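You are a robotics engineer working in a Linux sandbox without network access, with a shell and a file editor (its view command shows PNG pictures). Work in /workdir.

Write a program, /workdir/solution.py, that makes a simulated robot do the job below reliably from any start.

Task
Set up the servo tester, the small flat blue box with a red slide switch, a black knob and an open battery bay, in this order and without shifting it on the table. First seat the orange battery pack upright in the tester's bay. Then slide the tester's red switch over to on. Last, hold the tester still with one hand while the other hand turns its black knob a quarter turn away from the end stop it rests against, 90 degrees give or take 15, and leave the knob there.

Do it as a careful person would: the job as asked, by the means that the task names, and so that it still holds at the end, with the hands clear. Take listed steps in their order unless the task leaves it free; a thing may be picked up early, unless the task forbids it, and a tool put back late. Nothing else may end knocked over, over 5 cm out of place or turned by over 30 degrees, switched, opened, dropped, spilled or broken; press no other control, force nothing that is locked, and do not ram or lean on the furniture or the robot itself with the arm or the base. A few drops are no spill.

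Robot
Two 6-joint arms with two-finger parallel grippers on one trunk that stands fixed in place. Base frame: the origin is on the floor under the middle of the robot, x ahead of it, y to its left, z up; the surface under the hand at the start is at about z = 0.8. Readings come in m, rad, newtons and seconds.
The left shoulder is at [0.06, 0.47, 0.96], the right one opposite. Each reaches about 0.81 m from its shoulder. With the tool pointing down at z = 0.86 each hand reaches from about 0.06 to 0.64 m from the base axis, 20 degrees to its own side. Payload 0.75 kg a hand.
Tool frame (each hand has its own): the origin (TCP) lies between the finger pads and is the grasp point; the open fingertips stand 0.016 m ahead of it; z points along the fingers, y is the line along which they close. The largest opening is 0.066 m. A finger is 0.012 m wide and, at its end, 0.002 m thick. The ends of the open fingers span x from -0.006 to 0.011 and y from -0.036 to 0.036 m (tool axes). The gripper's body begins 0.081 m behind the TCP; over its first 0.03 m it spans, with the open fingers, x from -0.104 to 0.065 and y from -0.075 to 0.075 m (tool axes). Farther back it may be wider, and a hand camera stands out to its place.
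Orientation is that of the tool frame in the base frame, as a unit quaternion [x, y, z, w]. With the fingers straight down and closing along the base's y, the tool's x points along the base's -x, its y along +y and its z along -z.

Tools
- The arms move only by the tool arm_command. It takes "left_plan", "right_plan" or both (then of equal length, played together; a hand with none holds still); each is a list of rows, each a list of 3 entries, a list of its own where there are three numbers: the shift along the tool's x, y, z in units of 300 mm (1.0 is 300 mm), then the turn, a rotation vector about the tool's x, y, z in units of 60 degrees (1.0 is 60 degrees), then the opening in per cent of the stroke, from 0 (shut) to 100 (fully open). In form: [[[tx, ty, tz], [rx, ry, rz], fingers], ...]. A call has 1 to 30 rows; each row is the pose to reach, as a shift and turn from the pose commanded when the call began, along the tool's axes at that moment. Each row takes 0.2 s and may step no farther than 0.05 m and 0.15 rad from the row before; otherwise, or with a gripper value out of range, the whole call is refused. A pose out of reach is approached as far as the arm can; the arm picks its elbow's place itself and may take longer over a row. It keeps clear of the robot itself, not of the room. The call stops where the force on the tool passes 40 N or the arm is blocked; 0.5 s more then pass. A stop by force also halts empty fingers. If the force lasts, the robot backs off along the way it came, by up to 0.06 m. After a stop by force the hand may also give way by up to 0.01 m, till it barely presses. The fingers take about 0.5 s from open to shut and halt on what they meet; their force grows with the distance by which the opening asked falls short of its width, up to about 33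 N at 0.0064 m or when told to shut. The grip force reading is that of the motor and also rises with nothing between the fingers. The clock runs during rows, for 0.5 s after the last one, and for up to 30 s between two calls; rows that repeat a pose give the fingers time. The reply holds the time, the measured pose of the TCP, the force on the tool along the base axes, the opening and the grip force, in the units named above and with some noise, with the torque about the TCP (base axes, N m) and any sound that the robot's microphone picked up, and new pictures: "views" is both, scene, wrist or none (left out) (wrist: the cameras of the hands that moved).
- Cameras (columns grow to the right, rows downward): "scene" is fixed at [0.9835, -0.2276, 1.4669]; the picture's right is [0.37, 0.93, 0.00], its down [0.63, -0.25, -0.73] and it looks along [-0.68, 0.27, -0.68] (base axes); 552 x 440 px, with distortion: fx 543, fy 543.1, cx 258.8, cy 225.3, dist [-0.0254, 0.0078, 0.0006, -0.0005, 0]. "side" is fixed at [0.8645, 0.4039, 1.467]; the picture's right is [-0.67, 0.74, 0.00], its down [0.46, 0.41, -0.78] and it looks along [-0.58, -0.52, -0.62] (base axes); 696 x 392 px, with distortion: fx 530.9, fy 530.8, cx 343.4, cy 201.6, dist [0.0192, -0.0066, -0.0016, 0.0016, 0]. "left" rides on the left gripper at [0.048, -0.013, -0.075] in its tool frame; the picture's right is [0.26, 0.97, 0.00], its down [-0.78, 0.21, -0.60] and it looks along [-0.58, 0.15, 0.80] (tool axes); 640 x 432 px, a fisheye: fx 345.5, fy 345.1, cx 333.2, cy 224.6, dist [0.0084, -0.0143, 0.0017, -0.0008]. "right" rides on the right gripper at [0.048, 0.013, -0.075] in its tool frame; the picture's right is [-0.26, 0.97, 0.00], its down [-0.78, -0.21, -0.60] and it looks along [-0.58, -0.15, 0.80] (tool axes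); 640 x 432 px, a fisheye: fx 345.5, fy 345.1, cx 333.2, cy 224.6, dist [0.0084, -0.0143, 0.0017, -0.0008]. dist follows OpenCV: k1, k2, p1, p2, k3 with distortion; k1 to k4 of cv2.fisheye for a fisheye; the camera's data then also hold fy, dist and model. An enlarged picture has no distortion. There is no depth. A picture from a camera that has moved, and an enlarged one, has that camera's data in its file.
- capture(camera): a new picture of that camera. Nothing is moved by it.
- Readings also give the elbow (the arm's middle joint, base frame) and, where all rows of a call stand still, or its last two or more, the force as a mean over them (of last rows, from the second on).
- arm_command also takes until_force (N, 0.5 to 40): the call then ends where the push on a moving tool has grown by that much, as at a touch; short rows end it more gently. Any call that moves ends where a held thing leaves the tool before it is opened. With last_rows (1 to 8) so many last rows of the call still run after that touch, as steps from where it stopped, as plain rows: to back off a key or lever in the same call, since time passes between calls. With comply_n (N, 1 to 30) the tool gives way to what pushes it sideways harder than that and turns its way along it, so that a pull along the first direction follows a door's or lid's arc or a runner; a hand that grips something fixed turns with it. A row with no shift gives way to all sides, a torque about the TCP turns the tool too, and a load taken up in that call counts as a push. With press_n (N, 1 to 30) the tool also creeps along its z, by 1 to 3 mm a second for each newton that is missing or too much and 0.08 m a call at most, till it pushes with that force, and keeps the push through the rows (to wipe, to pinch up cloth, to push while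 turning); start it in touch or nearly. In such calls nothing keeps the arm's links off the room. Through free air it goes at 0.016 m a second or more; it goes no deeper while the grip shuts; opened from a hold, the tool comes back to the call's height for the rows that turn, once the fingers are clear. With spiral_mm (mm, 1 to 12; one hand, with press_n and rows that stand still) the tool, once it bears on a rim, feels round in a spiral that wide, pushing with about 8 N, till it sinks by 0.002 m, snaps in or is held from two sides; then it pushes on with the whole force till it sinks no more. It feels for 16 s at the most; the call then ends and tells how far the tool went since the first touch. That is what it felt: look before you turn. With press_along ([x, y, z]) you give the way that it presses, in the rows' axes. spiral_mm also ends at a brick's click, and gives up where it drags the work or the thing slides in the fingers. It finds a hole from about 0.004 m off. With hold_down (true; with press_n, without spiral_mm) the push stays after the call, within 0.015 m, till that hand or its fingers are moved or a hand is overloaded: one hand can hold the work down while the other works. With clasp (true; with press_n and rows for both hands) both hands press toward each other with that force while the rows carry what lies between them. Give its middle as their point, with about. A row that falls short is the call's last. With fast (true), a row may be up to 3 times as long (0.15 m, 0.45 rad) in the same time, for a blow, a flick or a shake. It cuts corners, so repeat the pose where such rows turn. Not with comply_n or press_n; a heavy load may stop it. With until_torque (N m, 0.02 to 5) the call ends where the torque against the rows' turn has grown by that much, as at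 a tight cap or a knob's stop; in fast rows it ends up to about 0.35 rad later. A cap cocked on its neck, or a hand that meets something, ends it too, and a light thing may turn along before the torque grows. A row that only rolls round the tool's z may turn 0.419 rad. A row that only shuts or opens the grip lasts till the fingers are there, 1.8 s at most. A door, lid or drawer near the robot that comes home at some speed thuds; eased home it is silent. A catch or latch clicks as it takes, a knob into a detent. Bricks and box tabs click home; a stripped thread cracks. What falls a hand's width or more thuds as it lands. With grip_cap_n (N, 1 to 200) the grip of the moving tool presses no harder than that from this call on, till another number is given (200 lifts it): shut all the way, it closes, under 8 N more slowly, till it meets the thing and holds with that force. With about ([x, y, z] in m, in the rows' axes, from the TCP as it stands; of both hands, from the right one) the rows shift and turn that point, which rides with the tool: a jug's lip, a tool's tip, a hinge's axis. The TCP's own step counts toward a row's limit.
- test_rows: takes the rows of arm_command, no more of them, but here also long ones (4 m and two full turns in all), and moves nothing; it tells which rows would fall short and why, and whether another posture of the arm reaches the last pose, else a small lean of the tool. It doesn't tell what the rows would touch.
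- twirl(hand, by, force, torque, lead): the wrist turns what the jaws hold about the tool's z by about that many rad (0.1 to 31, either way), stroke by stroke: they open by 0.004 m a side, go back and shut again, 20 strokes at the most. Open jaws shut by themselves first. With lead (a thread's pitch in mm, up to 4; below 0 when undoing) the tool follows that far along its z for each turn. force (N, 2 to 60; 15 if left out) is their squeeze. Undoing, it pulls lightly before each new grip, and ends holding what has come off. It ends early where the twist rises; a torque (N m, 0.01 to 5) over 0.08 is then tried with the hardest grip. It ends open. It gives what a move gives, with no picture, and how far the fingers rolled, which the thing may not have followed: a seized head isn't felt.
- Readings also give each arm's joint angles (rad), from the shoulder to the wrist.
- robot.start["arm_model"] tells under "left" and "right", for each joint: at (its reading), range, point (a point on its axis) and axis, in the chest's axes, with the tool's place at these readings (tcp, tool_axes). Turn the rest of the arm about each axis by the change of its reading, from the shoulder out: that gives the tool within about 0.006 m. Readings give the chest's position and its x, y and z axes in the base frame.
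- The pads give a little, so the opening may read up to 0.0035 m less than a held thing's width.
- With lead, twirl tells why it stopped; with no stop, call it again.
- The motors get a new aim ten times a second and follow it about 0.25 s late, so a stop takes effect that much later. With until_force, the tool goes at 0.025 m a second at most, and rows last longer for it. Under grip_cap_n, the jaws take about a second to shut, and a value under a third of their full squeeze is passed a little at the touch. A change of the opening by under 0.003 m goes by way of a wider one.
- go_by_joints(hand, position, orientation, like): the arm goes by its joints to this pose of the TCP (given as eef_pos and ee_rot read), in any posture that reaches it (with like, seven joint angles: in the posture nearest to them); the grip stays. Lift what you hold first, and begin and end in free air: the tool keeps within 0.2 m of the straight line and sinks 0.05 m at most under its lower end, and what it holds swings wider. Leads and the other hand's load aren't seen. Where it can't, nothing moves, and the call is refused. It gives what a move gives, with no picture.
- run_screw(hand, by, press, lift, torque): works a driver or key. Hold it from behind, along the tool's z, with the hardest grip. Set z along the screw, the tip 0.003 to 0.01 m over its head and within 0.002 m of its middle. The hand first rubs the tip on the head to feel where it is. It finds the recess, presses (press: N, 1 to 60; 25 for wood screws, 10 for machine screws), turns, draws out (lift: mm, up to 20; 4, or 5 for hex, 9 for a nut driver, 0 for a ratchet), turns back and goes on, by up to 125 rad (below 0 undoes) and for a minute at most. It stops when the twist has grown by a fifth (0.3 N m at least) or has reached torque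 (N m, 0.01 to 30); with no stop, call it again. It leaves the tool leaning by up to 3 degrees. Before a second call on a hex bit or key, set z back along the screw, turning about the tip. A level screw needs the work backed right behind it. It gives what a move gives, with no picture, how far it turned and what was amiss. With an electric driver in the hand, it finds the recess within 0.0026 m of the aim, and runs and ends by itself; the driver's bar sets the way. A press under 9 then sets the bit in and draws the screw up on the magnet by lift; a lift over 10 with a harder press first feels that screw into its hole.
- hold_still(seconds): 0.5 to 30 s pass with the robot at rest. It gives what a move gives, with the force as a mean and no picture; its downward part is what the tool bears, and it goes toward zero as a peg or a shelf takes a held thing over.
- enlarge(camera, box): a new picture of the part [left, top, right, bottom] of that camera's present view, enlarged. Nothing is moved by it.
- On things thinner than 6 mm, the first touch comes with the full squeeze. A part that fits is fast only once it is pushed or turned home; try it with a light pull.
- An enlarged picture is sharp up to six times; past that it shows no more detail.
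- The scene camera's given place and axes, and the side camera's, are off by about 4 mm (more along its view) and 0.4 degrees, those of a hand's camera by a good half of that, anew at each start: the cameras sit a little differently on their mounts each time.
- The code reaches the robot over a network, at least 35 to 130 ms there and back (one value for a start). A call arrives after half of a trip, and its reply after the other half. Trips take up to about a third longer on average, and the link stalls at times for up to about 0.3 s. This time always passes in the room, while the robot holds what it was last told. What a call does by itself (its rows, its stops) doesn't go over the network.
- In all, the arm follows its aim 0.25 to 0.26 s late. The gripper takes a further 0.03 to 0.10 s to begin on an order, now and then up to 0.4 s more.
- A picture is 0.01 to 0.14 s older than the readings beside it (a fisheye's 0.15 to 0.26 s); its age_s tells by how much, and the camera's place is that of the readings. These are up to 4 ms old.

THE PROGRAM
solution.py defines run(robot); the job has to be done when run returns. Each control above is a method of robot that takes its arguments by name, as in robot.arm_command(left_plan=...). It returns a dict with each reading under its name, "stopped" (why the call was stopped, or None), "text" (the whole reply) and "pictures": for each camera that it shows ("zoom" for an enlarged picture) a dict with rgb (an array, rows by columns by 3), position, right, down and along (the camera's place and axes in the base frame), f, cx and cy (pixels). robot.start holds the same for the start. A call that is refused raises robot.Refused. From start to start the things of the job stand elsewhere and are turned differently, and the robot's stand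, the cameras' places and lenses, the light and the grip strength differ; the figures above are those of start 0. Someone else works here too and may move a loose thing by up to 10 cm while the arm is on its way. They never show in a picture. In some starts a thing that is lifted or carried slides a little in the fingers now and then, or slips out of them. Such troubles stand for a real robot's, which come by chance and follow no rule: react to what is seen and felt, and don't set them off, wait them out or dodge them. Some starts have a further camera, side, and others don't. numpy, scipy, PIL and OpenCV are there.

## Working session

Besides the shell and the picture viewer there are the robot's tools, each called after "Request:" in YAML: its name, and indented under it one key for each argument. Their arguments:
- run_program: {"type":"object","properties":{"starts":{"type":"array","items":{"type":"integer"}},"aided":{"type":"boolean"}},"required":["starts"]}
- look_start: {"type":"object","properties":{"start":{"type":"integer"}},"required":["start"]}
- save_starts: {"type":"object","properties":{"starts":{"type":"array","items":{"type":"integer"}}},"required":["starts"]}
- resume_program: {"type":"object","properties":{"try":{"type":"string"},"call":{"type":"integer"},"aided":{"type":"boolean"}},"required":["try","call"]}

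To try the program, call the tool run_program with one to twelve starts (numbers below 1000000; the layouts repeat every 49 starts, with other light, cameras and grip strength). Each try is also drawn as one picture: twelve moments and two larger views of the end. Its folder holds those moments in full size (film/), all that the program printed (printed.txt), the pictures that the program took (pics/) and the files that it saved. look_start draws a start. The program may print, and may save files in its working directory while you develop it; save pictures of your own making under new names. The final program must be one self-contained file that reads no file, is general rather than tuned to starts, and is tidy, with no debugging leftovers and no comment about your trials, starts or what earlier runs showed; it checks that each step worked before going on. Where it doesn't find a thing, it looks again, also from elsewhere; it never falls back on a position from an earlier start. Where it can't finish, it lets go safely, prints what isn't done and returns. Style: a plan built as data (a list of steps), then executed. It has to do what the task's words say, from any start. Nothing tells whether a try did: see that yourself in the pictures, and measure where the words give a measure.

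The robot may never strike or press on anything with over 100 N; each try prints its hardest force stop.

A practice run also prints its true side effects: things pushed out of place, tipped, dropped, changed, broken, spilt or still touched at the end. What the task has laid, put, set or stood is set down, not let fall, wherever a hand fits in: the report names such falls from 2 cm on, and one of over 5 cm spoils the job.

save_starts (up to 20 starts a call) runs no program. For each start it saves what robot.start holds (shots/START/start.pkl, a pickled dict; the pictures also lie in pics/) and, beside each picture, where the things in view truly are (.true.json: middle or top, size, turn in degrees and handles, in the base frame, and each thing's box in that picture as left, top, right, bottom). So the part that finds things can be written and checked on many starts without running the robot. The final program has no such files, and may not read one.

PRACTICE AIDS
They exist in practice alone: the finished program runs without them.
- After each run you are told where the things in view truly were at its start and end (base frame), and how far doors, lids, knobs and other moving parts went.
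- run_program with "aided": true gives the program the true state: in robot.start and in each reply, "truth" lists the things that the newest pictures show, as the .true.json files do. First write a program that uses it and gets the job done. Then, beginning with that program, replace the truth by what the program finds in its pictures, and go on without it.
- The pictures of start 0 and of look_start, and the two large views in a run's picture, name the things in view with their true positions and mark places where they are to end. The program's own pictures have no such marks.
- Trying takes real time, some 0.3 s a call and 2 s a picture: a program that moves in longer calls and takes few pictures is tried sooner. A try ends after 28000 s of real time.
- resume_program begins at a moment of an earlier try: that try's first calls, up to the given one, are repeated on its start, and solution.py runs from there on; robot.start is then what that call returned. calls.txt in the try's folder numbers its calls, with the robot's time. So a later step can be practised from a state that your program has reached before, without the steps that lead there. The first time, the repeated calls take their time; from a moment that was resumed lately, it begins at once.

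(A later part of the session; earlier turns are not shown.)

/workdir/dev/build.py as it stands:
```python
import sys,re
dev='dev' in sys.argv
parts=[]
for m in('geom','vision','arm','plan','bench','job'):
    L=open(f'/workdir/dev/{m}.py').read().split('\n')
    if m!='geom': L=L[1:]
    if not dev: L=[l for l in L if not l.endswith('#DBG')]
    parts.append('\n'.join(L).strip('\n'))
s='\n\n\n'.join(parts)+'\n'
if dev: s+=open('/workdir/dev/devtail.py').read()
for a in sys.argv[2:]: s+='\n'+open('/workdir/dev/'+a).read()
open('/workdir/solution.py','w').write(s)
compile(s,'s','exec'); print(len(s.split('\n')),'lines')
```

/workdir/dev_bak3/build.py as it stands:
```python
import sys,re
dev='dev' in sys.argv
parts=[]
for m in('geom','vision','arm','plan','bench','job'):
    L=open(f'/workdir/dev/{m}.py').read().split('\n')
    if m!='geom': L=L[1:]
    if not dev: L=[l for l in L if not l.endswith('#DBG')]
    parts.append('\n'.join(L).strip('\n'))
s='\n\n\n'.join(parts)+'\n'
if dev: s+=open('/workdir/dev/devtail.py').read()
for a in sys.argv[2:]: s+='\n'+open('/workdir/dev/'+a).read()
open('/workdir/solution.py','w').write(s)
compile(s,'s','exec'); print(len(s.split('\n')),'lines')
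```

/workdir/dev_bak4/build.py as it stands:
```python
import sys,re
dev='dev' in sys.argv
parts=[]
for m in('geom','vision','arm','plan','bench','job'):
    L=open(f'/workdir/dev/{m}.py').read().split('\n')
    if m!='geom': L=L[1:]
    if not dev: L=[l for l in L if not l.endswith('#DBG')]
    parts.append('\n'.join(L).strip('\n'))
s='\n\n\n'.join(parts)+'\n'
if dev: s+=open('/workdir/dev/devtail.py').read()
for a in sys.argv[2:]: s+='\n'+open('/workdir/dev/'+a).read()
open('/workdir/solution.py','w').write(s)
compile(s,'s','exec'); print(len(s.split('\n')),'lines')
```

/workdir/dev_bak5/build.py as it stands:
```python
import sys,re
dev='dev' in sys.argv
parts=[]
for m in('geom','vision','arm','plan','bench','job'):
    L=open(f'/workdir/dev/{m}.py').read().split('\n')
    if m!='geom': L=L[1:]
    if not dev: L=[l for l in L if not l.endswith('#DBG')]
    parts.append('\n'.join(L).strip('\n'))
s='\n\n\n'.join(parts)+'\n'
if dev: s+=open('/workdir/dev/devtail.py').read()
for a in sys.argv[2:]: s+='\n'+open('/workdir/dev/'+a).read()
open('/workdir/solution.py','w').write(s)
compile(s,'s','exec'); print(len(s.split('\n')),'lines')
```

Request:
run_program:
  starts: [147077,196109,245164,294196,343277,392317,441351,490417,539457,588523,637575,686626]

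```text
start 147077: the program ran to its end; ended at 308 s after 194 calls; force stops 2, the hardest at 40 N; side effects: none; picture: runs/039_start147077/film.png
truly, at the start (base frame, m): battery pack middle [0.325, 0.14, 0.836], turned 162.0 degrees; servo tester bay top [0.527, -0.163, 0.822], turned 65.0 degrees; servo tester switch middle [0.566, -0.19, 0.825], slid to 0.0 (shut 0.0, open 0.012); servo tester middle [0.563, -0.138, 0.822], turned 65.0 degrees; servo tester knob middle [0.593, -0.115, 0.826], turned to -70.0 degrees (shut -70.0, open 70.0)
truly, at the end (base frame, m): battery pack middle [0.532, -0.165, 0.858], turned 67.0 degrees; servo tester bay top [0.531, -0.164, 0.822], turned 68.0 degrees; servo tester switch middle [0.575, -0.178, 0.825], slid to 0.012 (shut 0.0, open 0.012); servo tester middle [0.566, -0.137, 0.822], turned 68.0 degrees; servo tester knob middle [0.595, -0.113, 0.826], turned to 18.4 degrees (shut -70.0, open 70.0); extension lead plug middle [0.549, -0.13, 0.825], turned 68.0 degrees
truly, parts that move: servo tester switch slides from 0 (shut) to 12 (open) mm: 0 at the start, 0 to 12 on the way, 12 at the end; servo tester knob turns from -70 (shut) to 70 (open) degrees: -70 at the start, -70 to 18.4 on the way, 18.4 at the end; servo tester bay contact slides from 0 (shut) to 2 (open) mm: -0 at the start, -0 to 2.1 on the way, 2 at the end; throttle knob turns from -60 (shut) to 60 (open) degrees: -60 at the start, -60 to -60 on the way, -60 at the end; thrust stand arming switch slides from 0 (shut) to 12 (open) mm: 0 at the start, 0 to 0 on the way, 0 at the end
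All steps are done.

start 196109: the program ran to its end; ended at 337 s after 218 calls; force stops 0; side effects: none; picture: runs/039_start196109/film.png
truly, at the start (base frame, m): battery pack middle [0.516, 0.184, 0.836], turned -98.0 degrees; servo tester bay top [0.594, -0.175, 0.822], turned 160.0 degrees; servo tester switch middle [0.617, -0.134, 0.825], slid to 0.0 (shut 0.0, open 0.012); servo tester middle [0.566, -0.141, 0.822], turned 160.0 degrees; servo tester knob middle [0.54, -0.112, 0.826], turned to -70.0 degrees (shut -70.0, open 70.0)
truly, at the end (base frame, m): battery pack middle [0.593, -0.174, 0.858], turned 160.0 degrees; servo tester bay top [0.594, -0.175, 0.822], turned 160.0 degrees; servo tester switch middle [0.606, -0.13, 0.825], slid to 0.012 (shut 0.0, open 0.012); servo tester middle [0.566, -0.141, 0.822], turned 160.0 degrees; servo tester knob middle [0.54, -0.112, 0.826], turned to 16.4 degrees (shut -70.0, open 70.0); extension lead plug middle [0.559, -0.158, 0.825], turned 160.0 degrees
truly, parts that move: servo tester switch slides from 0 (shut) to 12 (open) mm: 0 at the start, 0 to 12 on the way, 12 at the end; servo tester knob turns from -70 (shut) to 70 (open) degrees: -70 at the start, -70 to 16.4 on the way, 16.4 at the end; servo tester bay contact slides from 0 (shut) to 2 (open) mm: -0 at the start, -0 to -0 on the way, -0 at the end; thrust stand arming switch slides from 0 (shut) to 12 (open) mm: 0 at the start, 0 to 0 on the way, 0 at the end; throttle knob turns from -60 (shut) to 60 (open) degrees: -60 at the start, -60 to -60 on the way, -60 at the end; thrust stand guard lid turns from 0 (shut) to 105 (open) degrees: -0 at the start, -0 to -0 on the way, -0 at the end; second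 folding propeller half turns from 0 (shut) to 85 (open) degrees: -0 at the start, -0 to -0 on the way, -0 at the end; port aileron turns from -18 (shut) to 18 (open) degrees: 0 at the start, 0 to 0 on the way, 0 at the end
While trying to seat the battery pack in the bay: the battery pack is not in the hand as it should be.
While trying to seat the battery pack in the bay: the battery pack is not in the hand as it should be.
All steps are done.

start 245164: the program ran to its end; ended at 192 s after 114 calls; force stops 0; side effects: none; picture: runs/039_start245164/film.png
truly, at the start (base frame, m): battery pack middle [0.344, 0.122, 0.836], turned 100.0 degrees; servo tester bay top [0.497, -0.153, 0.822], turned 0.0 degrees; servo tester switch middle [0.489, -0.199, 0.825], slid to 0.0 (shut 0.0, open 0.012); servo tester middle [0.535, -0.175, 0.822], turned 0.0 degrees; servo tester knob middle [0.569, -0.193, 0.826], turned to -70.0 degrees (shut -70.0, open 70.0); extension lead plug middle [0.535, -0.157, 0.825], turned 0.0 degrees
truly, at the end (base frame, m): battery pack middle [0.496, -0.152, 0.858], turned 0.0 degrees; servo tester bay top [0.496, -0.152, 0.822], turned -1.0 degrees; servo tester switch middle [0.5, -0.198, 0.825], slid to 0.012 (shut 0.0, open 0.012); servo tester middle [0.534, -0.175, 0.822], turned -1.0 degrees; servo tester knob middle [0.568, -0.193, 0.826], turned to 19.4 degrees (shut -70.0, open 70.0); extension lead plug middle [0.534, -0.157, 0.825], turned -1.0 degrees
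truly, parts that move: servo tester switch slides from 0 (shut) to 12 (open) mm: 0 at the start, 0 to 12 on the way, 12 at the end; servo tester knob turns from -70 (shut) to 70 (open) degrees: -70 at the start, -70 to 19.4 on the way, 19.4 at the end; servo tester bay contact slides from 0 (shut) to 2 (open) mm: -0 at the start, -0 to 2.1 on the way, 2 at the end; throttle knob turns from -60 (shut) to 60 (open) degrees: -60 at the start, -60 to -60 on the way, -60 at the end; port aileron turns from -18 (shut) to 18 (open) degrees: 0 at the start, 0 to 0 on the way, 0 at the end; second folding propeller half turns from 0 (shut) to 85 (open) degrees: -0 at the start, -0 to -0 on the way, -0 at the end; thrust stand arming switch slides from 0 (shut) to 12 (open) mm: 0 at the start, 0 to 0 on the way, 0 at the end
All steps are done.

start 294196: the program ran to its end; ended at 274 s after 150 calls; force stops 0; side effects: none; picture: runs/039_start294196/film.png
truly, at the start (base frame, m): battery pack middle [0.489, 0.146, 0.836], turned -95.0 degrees; servo tester bay top [0.548, -0.033, 0.822], turned 14.0 degrees; servo tester switch middle [0.551, -0.079, 0.825], slid to 0.0 (shut 0.0, open 0.012); servo tester middle [0.59, -0.045, 0.822], turned 14.0 degrees; servo tester knob middle [0.627, -0.054, 0.826], turned to -70.0 degrees (shut -70.0, open 70.0)
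truly, at the end (base frame, m): battery pack middle [0.548, -0.034, 0.858], turned -166.0 degrees; servo tester bay top [0.547, -0.034, 0.822], turned 14.0 degrees; servo tester switch middle [0.562, -0.077, 0.825], slid to 0.012 (shut 0.0, open 0.012); servo tester middle [0.589, -0.046, 0.822], turned 14.0 degrees; servo tester knob middle [0.626, -0.055, 0.826], turned to 15.3 degrees (shut -70.0, open 70.0)
truly, parts that move: servo tester switch slides from 0 (shut) to 12 (open) mm: 0 at the start, 0 to 12 on the way, 12 at the end; servo tester knob turns from -70 (shut) to 70 (open) degrees: -70 at the start, -70 to 15.4 on the way, 15.3 at the end; servo tester bay contact slides from 0 (shut) to 2 (open) mm: -0 at the start, -0 to 2.1 on the way, 2 at the end; throttle knob turns from -60 (shut) to 60 (open) degrees: -60 at the start, -60 to -60 on the way, -60 at the end; thrust stand arming switch slides from 0 (shut) to 12 (open) mm: 0 at the start, 0 to 0 on the way, 0 at the end
All steps are done.

start 343277: the program ran to its end; ended at 208 s after 112 calls; force stops 0; side effects: none; picture: runs/039_start343277/film.png
truly, at the start (base frame, m): battery pack middle [0.326, 0.141, 0.836], turned -78.0 degrees; servo tester bay top [0.543, -0.051, 0.822], turned 98.0 degrees; servo tester switch middle [0.589, -0.052, 0.825], slid to 0.0 (shut 0.0, open 0.012); servo tester middle [0.559, -0.01, 0.822], turned 98.0 degrees; servo tester knob middle [0.572, 0.026, 0.826], turned to -70.0 degrees (shut -70.0, open 70.0)
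truly, at the end (base frame, m): battery pack middle [0.54, -0.051, 0.858], turned -83.0 degrees; servo tester bay top [0.541, -0.051, 0.822], turned 97.0 degrees; servo tester switch middle [0.586, -0.041, 0.825], slid to 0.012 (shut 0.0, open 0.012); servo tester middle [0.557, -0.011, 0.822], turned 97.0 degrees; servo tester knob middle [0.571, 0.025, 0.826], turned to 18.3 degrees (shut -70.0, open 70.0); extension lead plug middle [0.54, -0.013, 0.825], turned 97.0 degrees
truly, parts that move: servo tester switch slides from 0 (shut) to 12 (open) mm: 0 at the start, 0 to 12 on the way, 12 at the end; servo tester knob turns from -70 (shut) to 70 (open) degrees: -70 at the start, -70 to 18.3 on the way, 18.3 at the end; servo tester bay contact slides from 0 (shut) to 2 (open) mm: -0 at the start, -0 to -0 on the way, -0 at the end; port aileron turns from -18 (shut) to 18 (open) degrees: 0 at the start, 0 to 0 on the way, 0 at the end; second folding propeller half turns from 0 (shut) to 85 (open) degrees: -0 at the start, -0 to -0 on the way, -0 at the end; throttle knob turns from -60 (shut) to 60 (open) degrees: -60 at the start, -60 to -60 on the way, -60 at the end; thrust stand arming switch slides from 0 (shut) to 12 (open) mm: 0 at the start, 0 to 0 on the way, 0 at the end
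All steps are done.

start 392317: the program ran to its end; ended at 211 s after 137 calls; force stops 0; side effects: none; picture: runs/039_start392317/film.png
truly, at the start (base frame, m): battery pack middle [0.442, 0.251, 0.836], turned -86.0 degrees; servo tester bay top [0.644, 0.08, 0.822], turned -121.0 degrees; servo tester switch middle [0.609, 0.111, 0.825], slid to 0.0 (shut 0.0, open 0.012); servo tester middle [0.606, 0.059, 0.822], turned -121.0 degrees; servo tester knob middle [0.573, 0.039, 0.826], turned to -70.0 degrees (shut -70.0, open 70.0); extension lead plug middle [0.621, 0.05, 0.825], turned -121.0 degrees
truly, at the end (base frame, m): battery pack middle [0.644, 0.079, 0.858], turned -121.0 degrees; servo tester bay top [0.644, 0.079, 0.822], turned -121.0 degrees; servo tester switch middle [0.603, 0.1, 0.825], slid to 0.012 (shut 0.0, open 0.012); servo tester middle [0.605, 0.058, 0.822], turned -121.0 degrees; servo tester knob middle [0.572, 0.039, 0.826], turned to 20.8 degrees (shut -70.0, open 70.0)
truly, parts that move: servo tester switch slides from 0 (shut) to 12 (open) mm: 0 at the start, 0 to 12 on the way, 12 at the end; servo tester knob turns from -70 (shut) to 70 (open) degrees: -70 at the start, -70 to 20.9 on the way, 20.8 at the end; throttle knob turns from -60 (shut) to 60 (open) degrees: -60 at the start, -60 to -60 on the way, -60 at the end; thrust stand arming switch slides from 0 (shut) to 12 (open) mm: 0 at the start, 0 to 0 on the way, 0 at the end; servo tester bay contact slides from 0 (shut) to 2 (open) mm: -0 at the start, -0 to 2.1 on the way, 2 at the end
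All steps are done.

start 441351: the program ran to its end; ended at 193 s after 136 calls; force stops 0; side effects: none; picture: runs/039_start441351/film.png
truly, at the start (base frame, m): battery pack middle [0.507, 0.166, 0.836], turned 151.0 degrees; servo tester bay top [0.383, -0.009, 0.822], turned -68.0 degrees; servo tester switch middle [0.337, -0.02, 0.825], slid to 0.0 (shut 0.0, open 0.012); servo tester middle [0.377, -0.053, 0.822], turned -68.0 degrees; servo tester knob middle [0.373, -0.091, 0.826], turned to -70.0 degrees (shut -70.0, open 70.0); plywood former middle [0.29, 0.845, 0.853], turned 0.0 degrees; extension lead plug middle [0.394, -0.046, 0.825], turned -68.0 degrees; sanding block middle [0.49, 0.825, 0.865], turned -80.0 degrees; resin cup middle [0.13, 0.845, 0.88], turned -90.0 degrees; paint brush middle [0.33, 1.015, 0.856], turned 0.0 degrees; measuring cup middle [0.01, 0.845, 0.88], turned -90.0 degrees; sponge middle [0.51, 0.985, 0.866]; mixing stick middle [0.157, 1.045, 0.914], turned -89.0 degrees; brush pot middle [0.17, 1.045, 0.89], turned -90.0 degrees; servo extension lead middle [0.639, -0.034, 0.806]; banana plug middle [0.694, -0.171, 0.803], turned 107.0 degrees
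truly, at the end (base frame, m): battery pack middle [0.382, -0.008, 0.858], turned 112.0 degrees; servo tester bay top [0.382, -0.009, 0.822], turned -68.0 degrees; servo tester switch middle [0.341, -0.03, 0.825], slid to 0.012 (shut 0.0, open 0.012); servo tester middle [0.376, -0.053, 0.822], turned -68.0 degrees; servo tester knob middle [0.372, -0.091, 0.826], turned to 19.9 degrees (shut -70.0, open 70.0); extension lead plug middle [0.393, -0.046, 0.825], turned -68.0 degrees
truly, parts that move: servo tester switch slides from 0 (shut) to 12 (open) mm: 0 at the start, 0 to 12 on the way, 12 at the end; servo tester knob turns from -70 (shut) to 70 (open) degrees: -70 at the start, -70 to 19.9 on the way, 19.9 at the end; servo tester bay contact slides from 0 (shut) to 2 (open) mm: -0 at the start, -0 to 2.1 on the way, 2 at the end; throttle knob turns from -60 (shut) to 60 (open) degrees: -60 at the start, -60 to -60 on the way, -60 at the end; thrust stand arming switch slides from 0 (shut) to 12 (open) mm: 0 at the start, 0 to 0 on the way, 0 at the end; top table drawer unit drawer slides from 0 (shut) to 445 (open) mm: 0 at the start, 0 to 0 on the way, 0 at the end; second table drawer unit drawer slides from 0 (shut) to 445 (open) mm: 0 at the start, 0 to 0 on the way, 0 at the end
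All steps are done.

start 490417: the program ran to its end; ended at 189 s after 119 calls; force stops 0; side effects: none; picture: runs/039_start490417/film.png
truly, at the start (base frame, m): battery pack middle [0.488, 0.135, 0.836], turned 28.0 degrees; servo tester bay top [0.418, -0.074, 0.822], turned -72.0 degrees; servo tester switch middle [0.372, -0.081, 0.825], slid to 0.0 (shut 0.0, open 0.012); servo tester middle [0.409, -0.117, 0.822], turned -72.0 degrees; servo tester knob middle [0.403, -0.155, 0.826], turned to -70.0 degrees (shut -70.0, open 70.0); servo extension lead middle [0.648, -0.054, 0.805]
truly, at the end (base frame, m): battery pack middle [0.416, -0.072, 0.858], turned -73.0 degrees; servo tester bay top [0.417, -0.073, 0.822], turned -72.0 degrees; servo tester switch middle [0.375, -0.091, 0.825], slid to 0.012 (shut 0.0, open 0.012); servo tester middle [0.408, -0.116, 0.822], turned -72.0 degrees; servo tester knob middle [0.402, -0.154, 0.826], turned to 20.1 degrees (shut -70.0, open 70.0); extension lead plug middle [0.425, -0.111, 0.825], turned -72.0 degrees
truly, parts that move: servo tester switch slides from 0 (shut) to 12 (open) mm: 0 at the start, 0 to 12 on the way, 12 at the end; servo tester knob turns from -70 (shut) to 70 (open) degrees: -70 at the start, -70 to 20.3 on the way, 20.1 at the end; servo tester bay contact slides from 0 (shut) to 2 (open) mm: -0 at the start, -0 to 2.1 on the way, 2 at the end; throttle knob turns from -60 (shut) to 60 (open) degrees: -60 at the start, -60 to -60 on the way, -60 at the end; thrust stand arming switch slides from 0 (shut) to 12 (open) mm: 0 at the start, 0 to 0 on the way, 0 at the end
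All steps are done.

start 539457: the program ran to its end; ended at 179 s after 109 calls; force stops 0; side effects: none; picture: runs/039_start539457/film.png
truly, at the start (base frame, m): battery pack middle [0.403, 0.155, 0.836], turned -50.0 degrees; servo tester bay top [0.448, -0.051, 0.822], turned -77.0 degrees; servo tester switch middle [0.402, -0.053, 0.825], slid to 0.0 (shut 0.0, open 0.012); servo tester middle [0.435, -0.093, 0.822], turned -77.0 degrees; servo tester knob middle [0.425, -0.13, 0.826], turned to -70.0 degrees (shut -70.0, open 70.0)
truly, at the end (base frame, m): battery pack middle [0.445, -0.05, 0.858], turned -78.0 degrees; servo tester bay top [0.447, -0.05, 0.822], turned -78.0 degrees; servo tester switch middle [0.403, -0.064, 0.825], slid to 0.012 (shut 0.0, open 0.012); servo tester middle [0.434, -0.092, 0.822], turned -78.0 degrees; servo tester knob middle [0.424, -0.129, 0.826], turned to 21.2 degrees (shut -70.0, open 70.0); extension lead plug middle [0.452, -0.088, 0.825], turned -78.0 degrees
truly, parts that move: servo tester switch slides from 0 (shut) to 12 (open) mm: 0 at the start, 0 to 12 on the way, 12 at the end; servo tester knob turns from -70 (shut) to 70 (open) degrees: -70 at the start, -70 to 21.2 on the way, 21.2 at the end; servo tester bay contact slides from 0 (shut) to 2 (open) mm: -0 at the start, -0 to 2.1 on the way, 2 at the end; throttle knob turns from -60 (shut) to 60 (open) degrees: -60 at the start, -60 to -60 on the way, -60 at the end; thrust stand arming switch slides from 0 (shut) to 12 (open) mm: 0 at the start, 0 to 0 on the way, 0 at the end
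All steps are done.

start 588523: the program ran to its end; ended at 332 s after 209 calls; force stops 0; side effects: none; picture: runs/039_start588523/film.png
truly, at the start (base frame, m): battery pack middle [0.558, 0.159, 0.836], turned 141.0 degrees; servo tester bay top [0.42, 0.017, 0.822], turned -77.0 degrees; servo tester switch middle [0.373, 0.014, 0.825], slid to 0.0 (shut 0.0, open 0.012); servo tester middle [0.407, -0.025, 0.822], turned -77.0 degrees; servo tester knob middle [0.397, -0.062, 0.826], turned to -70.0 degrees (shut -70.0, open 70.0)
truly, at the end (base frame, m): battery pack middle [0.419, 0.018, 0.858], turned 102.0 degrees; servo tester bay top [0.419, 0.017, 0.822], turned -77.0 degrees; servo tester switch middle [0.375, 0.003, 0.825], slid to 0.012 (shut 0.0, open 0.012); servo tester middle [0.406, -0.025, 0.822], turned -77.0 degrees; servo tester knob middle [0.396, -0.062, 0.826], turned to 20.3 degrees (shut -70.0, open 70.0); extension lead plug middle [0.423, -0.021, 0.825], turned -77.0 degrees
truly, parts that move: servo tester switch slides from 0 (shut) to 12 (open) mm: 0 at the start, 0 to 12 on the way, 12 at the end; servo tester knob turns from -70 (shut) to 70 (open) degrees: -70 at the start, -70 to 20.3 on the way, 20.3 at the end; servo tester bay contact slides from 0 (shut) to 2 (open) mm: -0 at the start, -0 to 2.1 on the way, 2 at the end; throttle knob turns from -60 (shut) to 60 (open) degrees: -60 at the start, -60 to -60 on the way, -60 at the end; thrust stand arming switch slides from 0 (shut) to 12 (open) mm: 0 at the start, 0 to 0 on the way, 0 at the end; thrust stand guard lid turns from 0 (shut) to 105 (open) degrees: -0 at the start, -0 to -0 on the way, -0 at the end
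While trying to seat the battery pack in the bay: the battery pack does not go down.
While trying to seat the battery pack in the bay: the battery pack does not go down.
All steps are done.

start 637575: the program ran to its end; ended at 198 s after 120 calls; force stops 0; side effects: none; picture: runs/039_start637575/film.png
truly, at the start (base frame, m): battery pack middle [0.37, 0.096, 0.836], turned -56.0 degrees; servo tester bay top [0.47, -0.061, 0.822], turned -11.0 degrees; servo tester switch middle [0.453, -0.105, 0.825], slid to 0.0 (shut 0.0, open 0.012); servo tester middle [0.503, -0.09, 0.822], turned -11.0 degrees; servo tester knob middle [0.533, -0.114, 0.826], turned to -70.0 degrees (shut -70.0, open 70.0); extension lead plug middle [0.506, -0.072, 0.825], turned -11.0 degrees; servo extension lead middle [0.67, 0.034, 0.805]
truly, at the end (base frame, m): battery pack middle [0.47, -0.063, 0.858], turned -10.0 degrees; servo tester bay top [0.47, -0.061, 0.822], turned -11.0 degrees; servo tester switch middle [0.465, -0.107, 0.825], slid to 0.012 (shut 0.0, open 0.012); servo tester middle [0.503, -0.09, 0.822], turned -11.0 degrees; servo tester knob middle [0.533, -0.114, 0.826], turned to 19.4 degrees (shut -70.0, open 70.0); extension lead plug middle [0.506, -0.072, 0.825], turned -11.0 degrees; hex driver middle [0.654, -0.58, 0.804], turned 164.0 degrees
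truly, parts that move: servo tester switch slides from 0 (shut) to 12 (open) mm: 0 at the start, 0 to 12 on the way, 12 at the end; servo tester knob turns from -70 (shut) to 70 (open) degrees: -70 at the start, -70 to 19.4 on the way, 19.4 at the end; servo tester bay contact slides from 0 (shut) to 2 (open) mm: -0 at the start, -0 to 2.1 on the way, 2 at the end; port aileron turns from -18 (shut) to 18 (open) degrees: 0 at the start, 0 to 0 on the way, 0 at the end; second folding propeller half turns from 0 (shut) to 85 (open) degrees: -0 at the start, -0 to -0 on the way, -0 at the end; throttle knob turns from -60 (shut) to 60 (open) degrees: -60 at the start, -60 to -60 on the way, -60 at the end
All steps are done.

start 686626: the program ran to its end; ended at 229 s after 146 calls; force stops 0; side effects: none; picture: runs/039_start686626/film.png
truly, at the start (base frame, m): battery pack middle [0.515, 0.183, 0.836], turned -127.0 degrees; servo tester bay top [0.45, -0.14, 0.822], turned -143.0 degrees; servo tester switch middle [0.428, -0.098, 0.825], slid to 0.0 (shut 0.0, open 0.012); servo tester middle [0.406, -0.145, 0.822], turned -143.0 degrees; servo tester knob middle [0.368, -0.151, 0.826], turned to -70.0 degrees (shut -70.0, open 70.0); extension lead plug middle [0.417, -0.159, 0.825], turned -143.0 degrees; servo extension lead middle [0.643, -0.09, 0.806]
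truly, at the end (base frame, m): battery pack middle [0.448, -0.139, 0.858], turned -143.0 degrees; servo tester bay top [0.45, -0.14, 0.822], turned -143.0 degrees; servo tester switch middle [0.419, -0.105, 0.825], slid to 0.012 (shut 0.0, open 0.012); servo tester middle [0.406, -0.145, 0.822], turned -143.0 degrees; servo tester knob middle [0.368, -0.151, 0.826], turned to 20.0 degrees (shut -70.0, open 70.0); extension lead plug middle [0.417, -0.159, 0.825], turned -143.0 degrees
truly, parts that move: servo tester switch slides from 0 (shut) to 12 (open) mm: 0 at the start, 0 to 12 on the way, 12 at the end; servo tester knob turns from -70 (shut) to 70 (open) degrees: -70 at the start, -70 to 20 on the way, 20 at the end; servo tester bay contact slides from 0 (shut) to 2 (open) mm: -0 at the start, -0 to 2.1 on the way, 2 at the end; thrust stand arming switch slides from 0 (shut) to 12 (open) mm: 0 at the start, 0 to 0 on the way, 0 at the end; throttle knob turns from -60 (shut) to 60 (open) degrees: -60 at the start, -60 to -60 on the way, -60 at the end; thrust stand guard lid turns from 0 (shut) to 105 (open) degrees: -0 at the start, -0 to -0 on the way, -0 at the end
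All steps are done.
```

```bash
cd /workdir; cmp solution.py final_v1.py && echo same; ls runs/039_start147077; grep -n -i "stop" runs/039_start147077/calls.txt | cut -c1-200 | head; cd dev; python3 build.py dev
```

```text
same
calls.txt
film
film.png
pics
printed.txt
solution.py
1815 lines
```

Request:
run_program:
  starts: [147077,196109,588523]
  aided: true

```text
start 147077: the program ran to its end; ended at 305 s after 188 calls; force stops 1, the hardest at 40 N; side effects: none; picture: runs/040_start147077/film.png
truly, at the start (base frame, m): battery pack middle [0.325, 0.14, 0.836], turned 162.0 degrees; servo tester bay top [0.527, -0.163, 0.822], turned 65.0 degrees; servo tester switch middle [0.566, -0.19, 0.825], slid to 0.0 (shut 0.0, open 0.012); servo tester middle [0.563, -0.138, 0.822], turned 65.0 degrees; servo tester knob middle [0.593, -0.115, 0.826], turned to -70.0 degrees (shut -70.0, open 70.0)
truly, at the end (base frame, m): battery pack middle [0.531, -0.163, 0.858], turned 67.0 degrees; servo tester bay top [0.53, -0.164, 0.822], turned 68.0 degrees; servo tester switch middle [0.574, -0.178, 0.825], slid to 0.012 (shut 0.0, open 0.012); servo tester middle [0.565, -0.137, 0.822], turned 68.0 degrees; servo tester knob middle [0.595, -0.113, 0.826], turned to 19.3 degrees (shut -70.0, open 70.0); extension lead plug middle [0.549, -0.13, 0.825], turned 68.0 degrees
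truly, parts that move: servo tester switch slides from 0 (shut) to 12 (open) mm: 0 at the start, 0 to 12 on the way, 12 at the end; servo tester knob turns from -70 (shut) to 70 (open) degrees: -70 at the start, -70 to 19.3 on the way, 19.3 at the end; servo tester bay contact slides from 0 (shut) to 2 (open) mm: -0 at the start, -0 to 2.1 on the way, 2 at the end; throttle knob turns from -60 (shut) to 60 (open) degrees: -60 at the start, -60 to -60 on the way, -60 at the end; thrust stand arming switch slides from 0 (shut) to 12 (open) mm: 0 at the start, 0 to 0 on the way, 0 at the end
All steps are done.
calls 188 pictures 76 clock 305.0

start 196109: the program ran to its end; ended at 280 s after 190 calls; force stops 0; side effects: none; picture: runs/040_start196109/film.png
truly, at the start (base frame, m): battery pack middle [0.516, 0.184, 0.836], turned -98.0 degrees; servo tester bay top [0.594, -0.175, 0.822], turned 160.0 degrees; servo tester switch middle [0.617, -0.134, 0.825], slid to 0.0 (shut 0.0, open 0.012); servo tester middle [0.566, -0.141, 0.822], turned 160.0 degrees; servo tester knob middle [0.54, -0.112, 0.826], turned to -70.0 degrees (shut -70.0, open 70.0)
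truly, at the end (base frame, m): battery pack middle [0.591, -0.177, 0.858], turned 158.0 degrees; servo tester bay top [0.592, -0.176, 0.822], turned 159.0 degrees; servo tester switch middle [0.605, -0.132, 0.825], slid to 0.012 (shut 0.0, open 0.012); servo tester middle [0.565, -0.142, 0.822], turned 159.0 degrees; servo tester knob middle [0.539, -0.113, 0.826], turned to 16.1 degrees (shut -70.0, open 70.0); extension lead plug middle [0.558, -0.159, 0.825], turned 159.0 degrees
truly, parts that move: servo tester switch slides from 0 (shut) to 12 (open) mm: 0 at the start, 0 to 12 on the way, 12 at the end; servo tester knob turns from -70 (shut) to 70 (open) degrees: -70 at the start, -70 to 16.3 on the way, 16.1 at the end; servo tester bay contact slides from 0 (shut) to 2 (open) mm: -0 at the start, -0 to -0 on the way, -0 at the end; thrust stand arming switch slides from 0 (shut) to 12 (open) mm: 0 at the start, 0 to 0 on the way, 0 at the end; throttle knob turns from -60 (shut) to 60 (open) degrees: -60 at the start, -60 to -60 on the way, -60 at the end; thrust stand guard lid turns from 0 (shut) to 105 (open) degrees: -0 at the start, -0 to -0 on the way, -0 at the end; second folding propeller half turns from 0 (shut) to 85 (open) degrees: -0 at the start, -0 to -0 on the way, -0 at the end; port aileron turns from -18 (shut) to 18 (open) degrees: 0 at the start, 0 to 0 on the way, 0 at the end
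While trying to seat the battery pack in the bay: the battery pack is not where it was.
All steps are done.
calls 190 pictures 99 clock 279.7

start 588523: the program ran to its end; ended at 220 s after 126 calls; force stops 0; side effects: none; picture: runs/040_start588523/film.png
truly, at the start (base frame, m): battery pack middle [0.558, 0.159, 0.836], turned 141.0 degrees; servo tester bay top [0.42, 0.017, 0.822], turned -77.0 degrees; servo tester switch middle [0.373, 0.014, 0.825], slid to 0.0 (shut 0.0, open 0.012); servo tester middle [0.407, -0.025, 0.822], turned -77.0 degrees; servo tester knob middle [0.397, -0.062, 0.826], turned to -70.0 degrees (shut -70.0, open 70.0)
truly, at the end (base frame, m): battery pack middle [0.418, 0.018, 0.858], turned 101.0 degrees; servo tester bay top [0.419, 0.018, 0.822], turned -78.0 degrees; servo tester switch middle [0.375, 0.004, 0.825], slid to 0.012 (shut 0.0, open 0.012); servo tester middle [0.405, -0.024, 0.822], turned -78.0 degrees; servo tester knob middle [0.395, -0.061, 0.826], turned to 20.0 degrees (shut -70.0, open 70.0); extension lead plug middle [0.423, -0.02, 0.825], turned -78.0 degrees
truly, parts that move: servo tester switch slides from 0 (shut) to 12 (open) mm: 0 at the start, 0 to 12 on the way, 12 at the end; servo tester knob turns from -70 (shut) to 70 (open) degrees: -70 at the start, -70 to 20.1 on the way, 20 at the end; servo tester bay contact slides from 0 (shut) to 2 (open) mm: -0 at the start, -0 to 2.1 on the way, 2 at the end; throttle knob turns from -60 (shut) to 60 (open) degrees: -60 at the start, -60 to -60 on the way, -60 at the end; thrust stand arming switch slides from 0 (shut) to 12 (open) mm: 0 at the start, 0 to 0 on the way, 0 at the end; thrust stand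 guard lid turns from 0 (shut) to 105 (open) degrees: -0 at the start, -0 to -0 on the way, -0 at the end
All steps are done.
calls 126 pictures 56 clock 219.8
```

```bash
cd /workdir; ls runs | tail -20
```

```text
037_start63706
037_start74590
037_start90921
038_start118104
038_start63706
039_start147077
039_start196109
039_start245164
039_start294196
039_start343277
039_start392317
039_start441351
039_start490417
039_start539457
039_start588523
039_start637575
039_start686626
040_start147077
040_start196109
040_start588523
```

```bash
cd /workdir; cat s.sh; ./s.sh 040; python3 dev/shifts.py 040 2>&1 | head -60
```

```text
#!/bin/bash
# short summary of runs
for r in "$@"; do for d in /workdir/runs/$r*; do echo "######## $(basename $d)"; grep -E "^== rec|While|cost|!!|Trace|Error|done|^calls|^turned" $d/notes.txt | cut -c1-150; grep TRUTH $d/notes.txt | sed -n '1p;$p' | cut -c9-170; done; done
######## 040_start147077
carry cost 2.0 r tilt36 bank  0 bend0.83 lift1.04 > r tilt36 bank  0 bend1.09 lift0.86 width 0.034 at 21 seat
slide cost 0.4 r tilt24 bank  6 bend1.10 lift0.90 0 z [ 0.41  0.02 -0.91] tips [[-60.0, -24.0, 25.0], [-60.0, -24.0, 25.0]] room 13
turn cost 10.9 r tilt20 bank-16 bend0.58 lift1.17 -10 hold l tilt54 bank-31 bend0.69 lift1.25 [57. 36. 25.]
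turned 9.287401178059396 holder [3.0 0.3 0.4 | -0.3 0.3 -0.5]
turned 19.4712409439296 holder [3.2 0.2 0.2 | -0.3 0.3 -0.5]
turned 29.168448509005604 holder [3.2 0.3 0.1 | -0.3 0.4 -0.5]
turned 39.65556666145276 holder [3.2 0.3 0.1 | -0.3 0.4 -0.5]
turned 48.318961259704054 holder [3.3 0.2 0.1 | -0.3 0.4 -0.5]
turned 58.62062111191668 holder [3.3 0.2 0.1 | -0.3 0.4 -0.5]
turned 68.5744392920884 holder [3.4 0.1 0.1 | -0.3 0.4 -0.5]
turned 79.04670042683958 holder [3.4 0.1 0.1 | -0.3 0.4 -0.5]
turned 88.96735148127331 holder [3.4 0.1 0.1 | -0.3 0.4 -0.5]
   !! right stopped in row 10 (right hand): the force on the tool passed its limit at 40 N (the readings are from after the stop); the commanded pose 
All steps are done.
calls 188 pictures 76 clock 305.0
 ry pack ([0.325, 0.14, 0.836], 162.0, 0);  switch 0.0;  tester ([0.563, -0.138, 0.822], 65.0, 0); er knob -70.0
 ry pack ([0.531, -0.163, 0.858], 67.0, 0);  switch 0.012;  tester ([0.565, -0.137, 0.822], 68.0, 0); er knob 19.3
######## 040_start196109
carry cost 4.2 l tilt 0 bank  0 bend0.98 lift0.96 > l tilt 0 bank  0 bend1.07 lift0.91 width 0.022 at 6 [0.36 0.06]
While trying to seat the battery pack in the bay: the battery pack is not where it was.
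== recover
carry cost 3.4 l tilt 0 bank -0 bend0.88 lift0.97 > l tilt 0 bank  0 bend1.08 lift0.86 width 0.034 at 6 [0.36 0.06]
carry cost 1.2 r tilt30 bank  0 bend1.14 lift0.88 > r tilt30 bank  0 bend0.84 lift0.99 width 0.022 at 6 seat
slide cost 1.8 r tilt28 bank  7 bend0.74 lift1.11 0.066 z [-0.34 -0.32 -0.88] tips [[-99.0, 29.0, 17.0], [-67.0, -28.0, 25.0]] room 5
turn cost 4.7 r tilt16 bank 16 bend0.82 lift1.03 -45 hold l tilt54 bank 31 bend0.79 lift1.20 [ 56. -36.  25.]
turned 44.19781691296444 holder [2.1 -2.4 0.1 | 0.5 0.0 0.2]
turned 84.9257152067018 holder [1.9 -2.8 0.1 | 0.6 0.1 0.3]
All steps are done.
calls 190 pictures 99 clock 279.7
 ry pack ([0.516, 0.184, 0.836], -98.0, 0);  switch 0.0;  tester ([0.566, -0.141, 0.822], 160.0, 0); er knob -70.0
 ry pack ([0.591, -0.177, 0.858], 158.0, 0);  switch 0.012;  tester ([0.565, -0.142, 0.822], 159.0, 0); er knob 16.1
######## 040_start588523
carry cost 0.5 l tilt18 bank  0 bend0.99 lift0.92 > l tilt18 bank  0 bend0.99 lift0.88 width 0.022 at 6 seat
slide cost 0.1 l tilt12 bank  6 bend1.16 lift0.85 0 z [ 0.18  0.1  -0.98] tips [[-61.0, -22.0, 24.0], [-61.0, -22.0, 24.0]] room 10
turn cost 1.3 r tilt20 bank  0 bend1.10 lift0.90 -90 hold l tilt40 bank 24 bend1.53 lift0.74 [-54. -19.  24.]
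turned 89.89189659590946 holder [1.7 -3.3 0.8 | 0.1 0.5 0.1]
All steps are done.
calls 126 pictures 56 clock 219.8
 ry pack ([0.558, 0.159, 0.836], 141.0, 0);  switch 0.0;  tester ([0.407, -0.025, 0.822], -77.0, 0); er knob -70.0
 ry pack ([0.418, 0.018, 0.858], 101.0, 0);  switch 0.012;  tester ([0.405, -0.024, 0.822], -78.0, 0); er knob 20.0
040_start147077 seat 0.0/0.0 slide 0.0/0.0 turn 2.4/1.9 true 2.2/3 |  | cost 10.9 r tilt20 bank-16 bend0.58 lift1.17 -10 hold l tilt54 bank-31 bend0.69 lift1.25 [57. 36. 25.]
040_start196109 seat 0.0/0.0 slide 0.0/0.0 turn 1.8/-1.1 true 1.4/1 |  | cost 4.7 r tilt16 bank 16 bend0.82 lift1.03 -45 hold l tilt54 bank 31 bend0.79 lift1.20 [ 56. -36.  25.]
040_start588523 seat 0.0/0.0 slide 0.0/0.0 turn 1.8/-0.7 true 2.2/1 |  | cost 1.3 r tilt20 bank  0 bend1.10 lift0.90 -90 hold l tilt40 bank 24 bend1.53 lift0.74 [-54. -19.  24.]
3 [[0.  0.  1.8 2.2 1. ]
 [0.  0.  2.1 2.2 2. ]
 [0.  0.  2.3 2.2 2.6]
 [0.  0.  2.4 2.2 3. ]]
```

```bash
cd /workdir; grep -n -B22 -A12 '!!' runs/040_start147077/notes.txt | cut -c1-260
```

```text
168-   TRUTH ry pack ([0.531, -0.163, 0.858], 67.0, 0);  switch 0.012;  tester ([0.565, -0.137, 0.822], 67.0, 0); er knob -0.8
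169-   252.3 r n 5 way -+++-- miss [-1  0 -2  2 -2 -2] mm [ 0.9 -0.1  0.7] terms [[1, 2], [24, 19], [9, 9], [-2, 2], [1, 3], [-4, 3]]
170-   254.5 r n 5 way +++0-- miss [ 0 -3  4  0  0  0] mm [-0.5 -0.2  0.5] terms [[1, 2], [23, 19], [10, 9], [-2, 2], [1, 3], [-4, 3]]
171-knob gripped 0.024 [ 0.9 -2.5  4.9] bend 0.55
172-   258.1 r n 4 way +0--++ miss [ 0  1 -1 -1 -3  2] mm [ 0.7  0.2 -0. ] terms [[1, 2], [23, 19], [10, 9], [-2, 2], [1, 3], [-4, 3]]
173-   262.7 r n12 way -+-++- miss [-1  0 -1  3  2  4] mm [-0.  -0.3  0.2] terms [[0, 2], [23, 19], [9, 8], [0, 2], [3, 3], [-1, 3]]
174-inspect [[154, 195], [170, 173]] [0.1 -0.2 0.0 | 0.0 -0.0 0.2]
175-sight right ['0.61', '0.61'] [166 254] [ 0.2 -0.2  0.3 -0.  -0.1  0. ] surprise 1 sd [0.2 0.3 0.3] pack [0.0 0.0 0.0 | -0.0 0.0 -0.0]
176-controls 11.8 [80.9]
177-turned 79.04670042683958 holder [3.4 0.1 0.1 | -0.3 0.4 -0.5]
178-   TRUTH ry pack ([0.531, -0.163, 0.858], 67.0, 0);  switch 0.012;  tester ([0.565, -0.137, 0.822], 68.0, 0); er knob 9.9
179-   265.6 r n 5 way +++0-- miss [-1  1 -3  0 -3 -1] mm [1.3 0.  0.4] terms [[0, 2], [24, 19], [8, 9], [0, 2], [1, 3], [-2, 3]]
180-   267.8 r n 5 way 0+++-- miss [-1 -3  7 -1 -7  2] mm [ 0.7 -0.7  0.2] terms [[0, 2], [23, 19], [10, 8], [-1, 2], [-2, 3], [-1, 3]]
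181-knob gripped 0.0241 [ 0.5 -2.8  4.9] bend 0.55
182-   271.1 r n 4 way +0--++ miss [ 1 -1  2 -2 -2 -3] mm [-0.1  0.1  0.1] terms [[0, 2], [23, 19], [10, 8], [-1, 2], [-2, 3], [-1, 3]]
183-   276.1 r n13 way -+-++- miss [-1  3 -9  0  6 -2] mm [ 0.6 -0.2  0.7] terms [[0, 2], [24, 19], [6, 8], [-1, 2], [2, 3], [-2, 3]]
184-inspect [[152, 192], [170, 171]] [-0.1 0.1 0.0 | 0.0 -0.0 -0.1]
185-sight right ['0.61', '0.61'] [167 253] [ 0.1 -0.   0.1 -0.  -0.1  0. ] surprise 0 sd [0.2 0.3 0.3] pack [-0.0 0.0 -0.0 | 0.0 0.0 -0.0]
186-controls 11.8 [71.]
187-turned 88.96735148127331 holder [3.4 0.1 0.1 | -0.3 0.4 -0.5]
188-   TRUTH ry pack ([0.531, -0.163, 0.858], 67.0, 0);  switch 0.012;  tester ([0.565, -0.137, 0.822], 68.0, 0); er knob 19.3
189-   TEXT ['stopped in row 10 (right hand): the force on the tool passed its limit at 40 N (the readings are from after the stop); the commanded pose is now the measured one']
190:   !! right stopped in row 10 (right hand): the force on the tool passed its limit at 40 N (the readings are from after the stop); the commanded pose is now the measured one []
191-   280.2 r n16 way --++-- miss [  33  335 -422  -18   72   50] mm [ 45.1  46.2 -57. ] terms [[0, 2], [24, 19], [6, 8], [-1, 2], [2, 3], [-2, 3]]
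192-   292.4 r n42 way --+-++ miss [ 1  1  0 -2 -1  7] mm [ 0.2 -0.1 -0.1] terms [[0, 2], [24, 19], [6, 8], [-3, 2], [2, 3], [4, 3]]
193-   299.0 l n19 way +-+--+ miss [ -1  -2   0 -10   0  10] mm [-0.1 -0.9  1.9] terms [[0, 2], [23, 18], [5, 8], [-4, 2], [1, 3], [6, 2]]
194-   305.0 l n22 way +-+++- miss [-6  3 -1  8  5 -8] mm [-0.7 -0.1 -0.6] terms [[-2, 3], [24, 18], [4, 8], [3, 2], [5, 3], [-2, 2]]
195-inspect [[295, 349], [314, 334]] [-0.0 -0.0 -0.0 | 0.0 -0.0 0.0]
196-seated? [[51, 58], [53, 56]] [1.0 -0.3 -0.4 | -0.3 -0.0 -1.1]
197-controls 11.9 [70.4 71.3]
198-   TRUTH ry pack ([0.531, -0.163, 0.858], 67.0, 0);  switch 0.012;  tester ([0.565, -0.137, 0.822], 68.0, 0); er knob 19.3
199-All steps are done.
200-calls 188 pictures 76 clock 305.0
```

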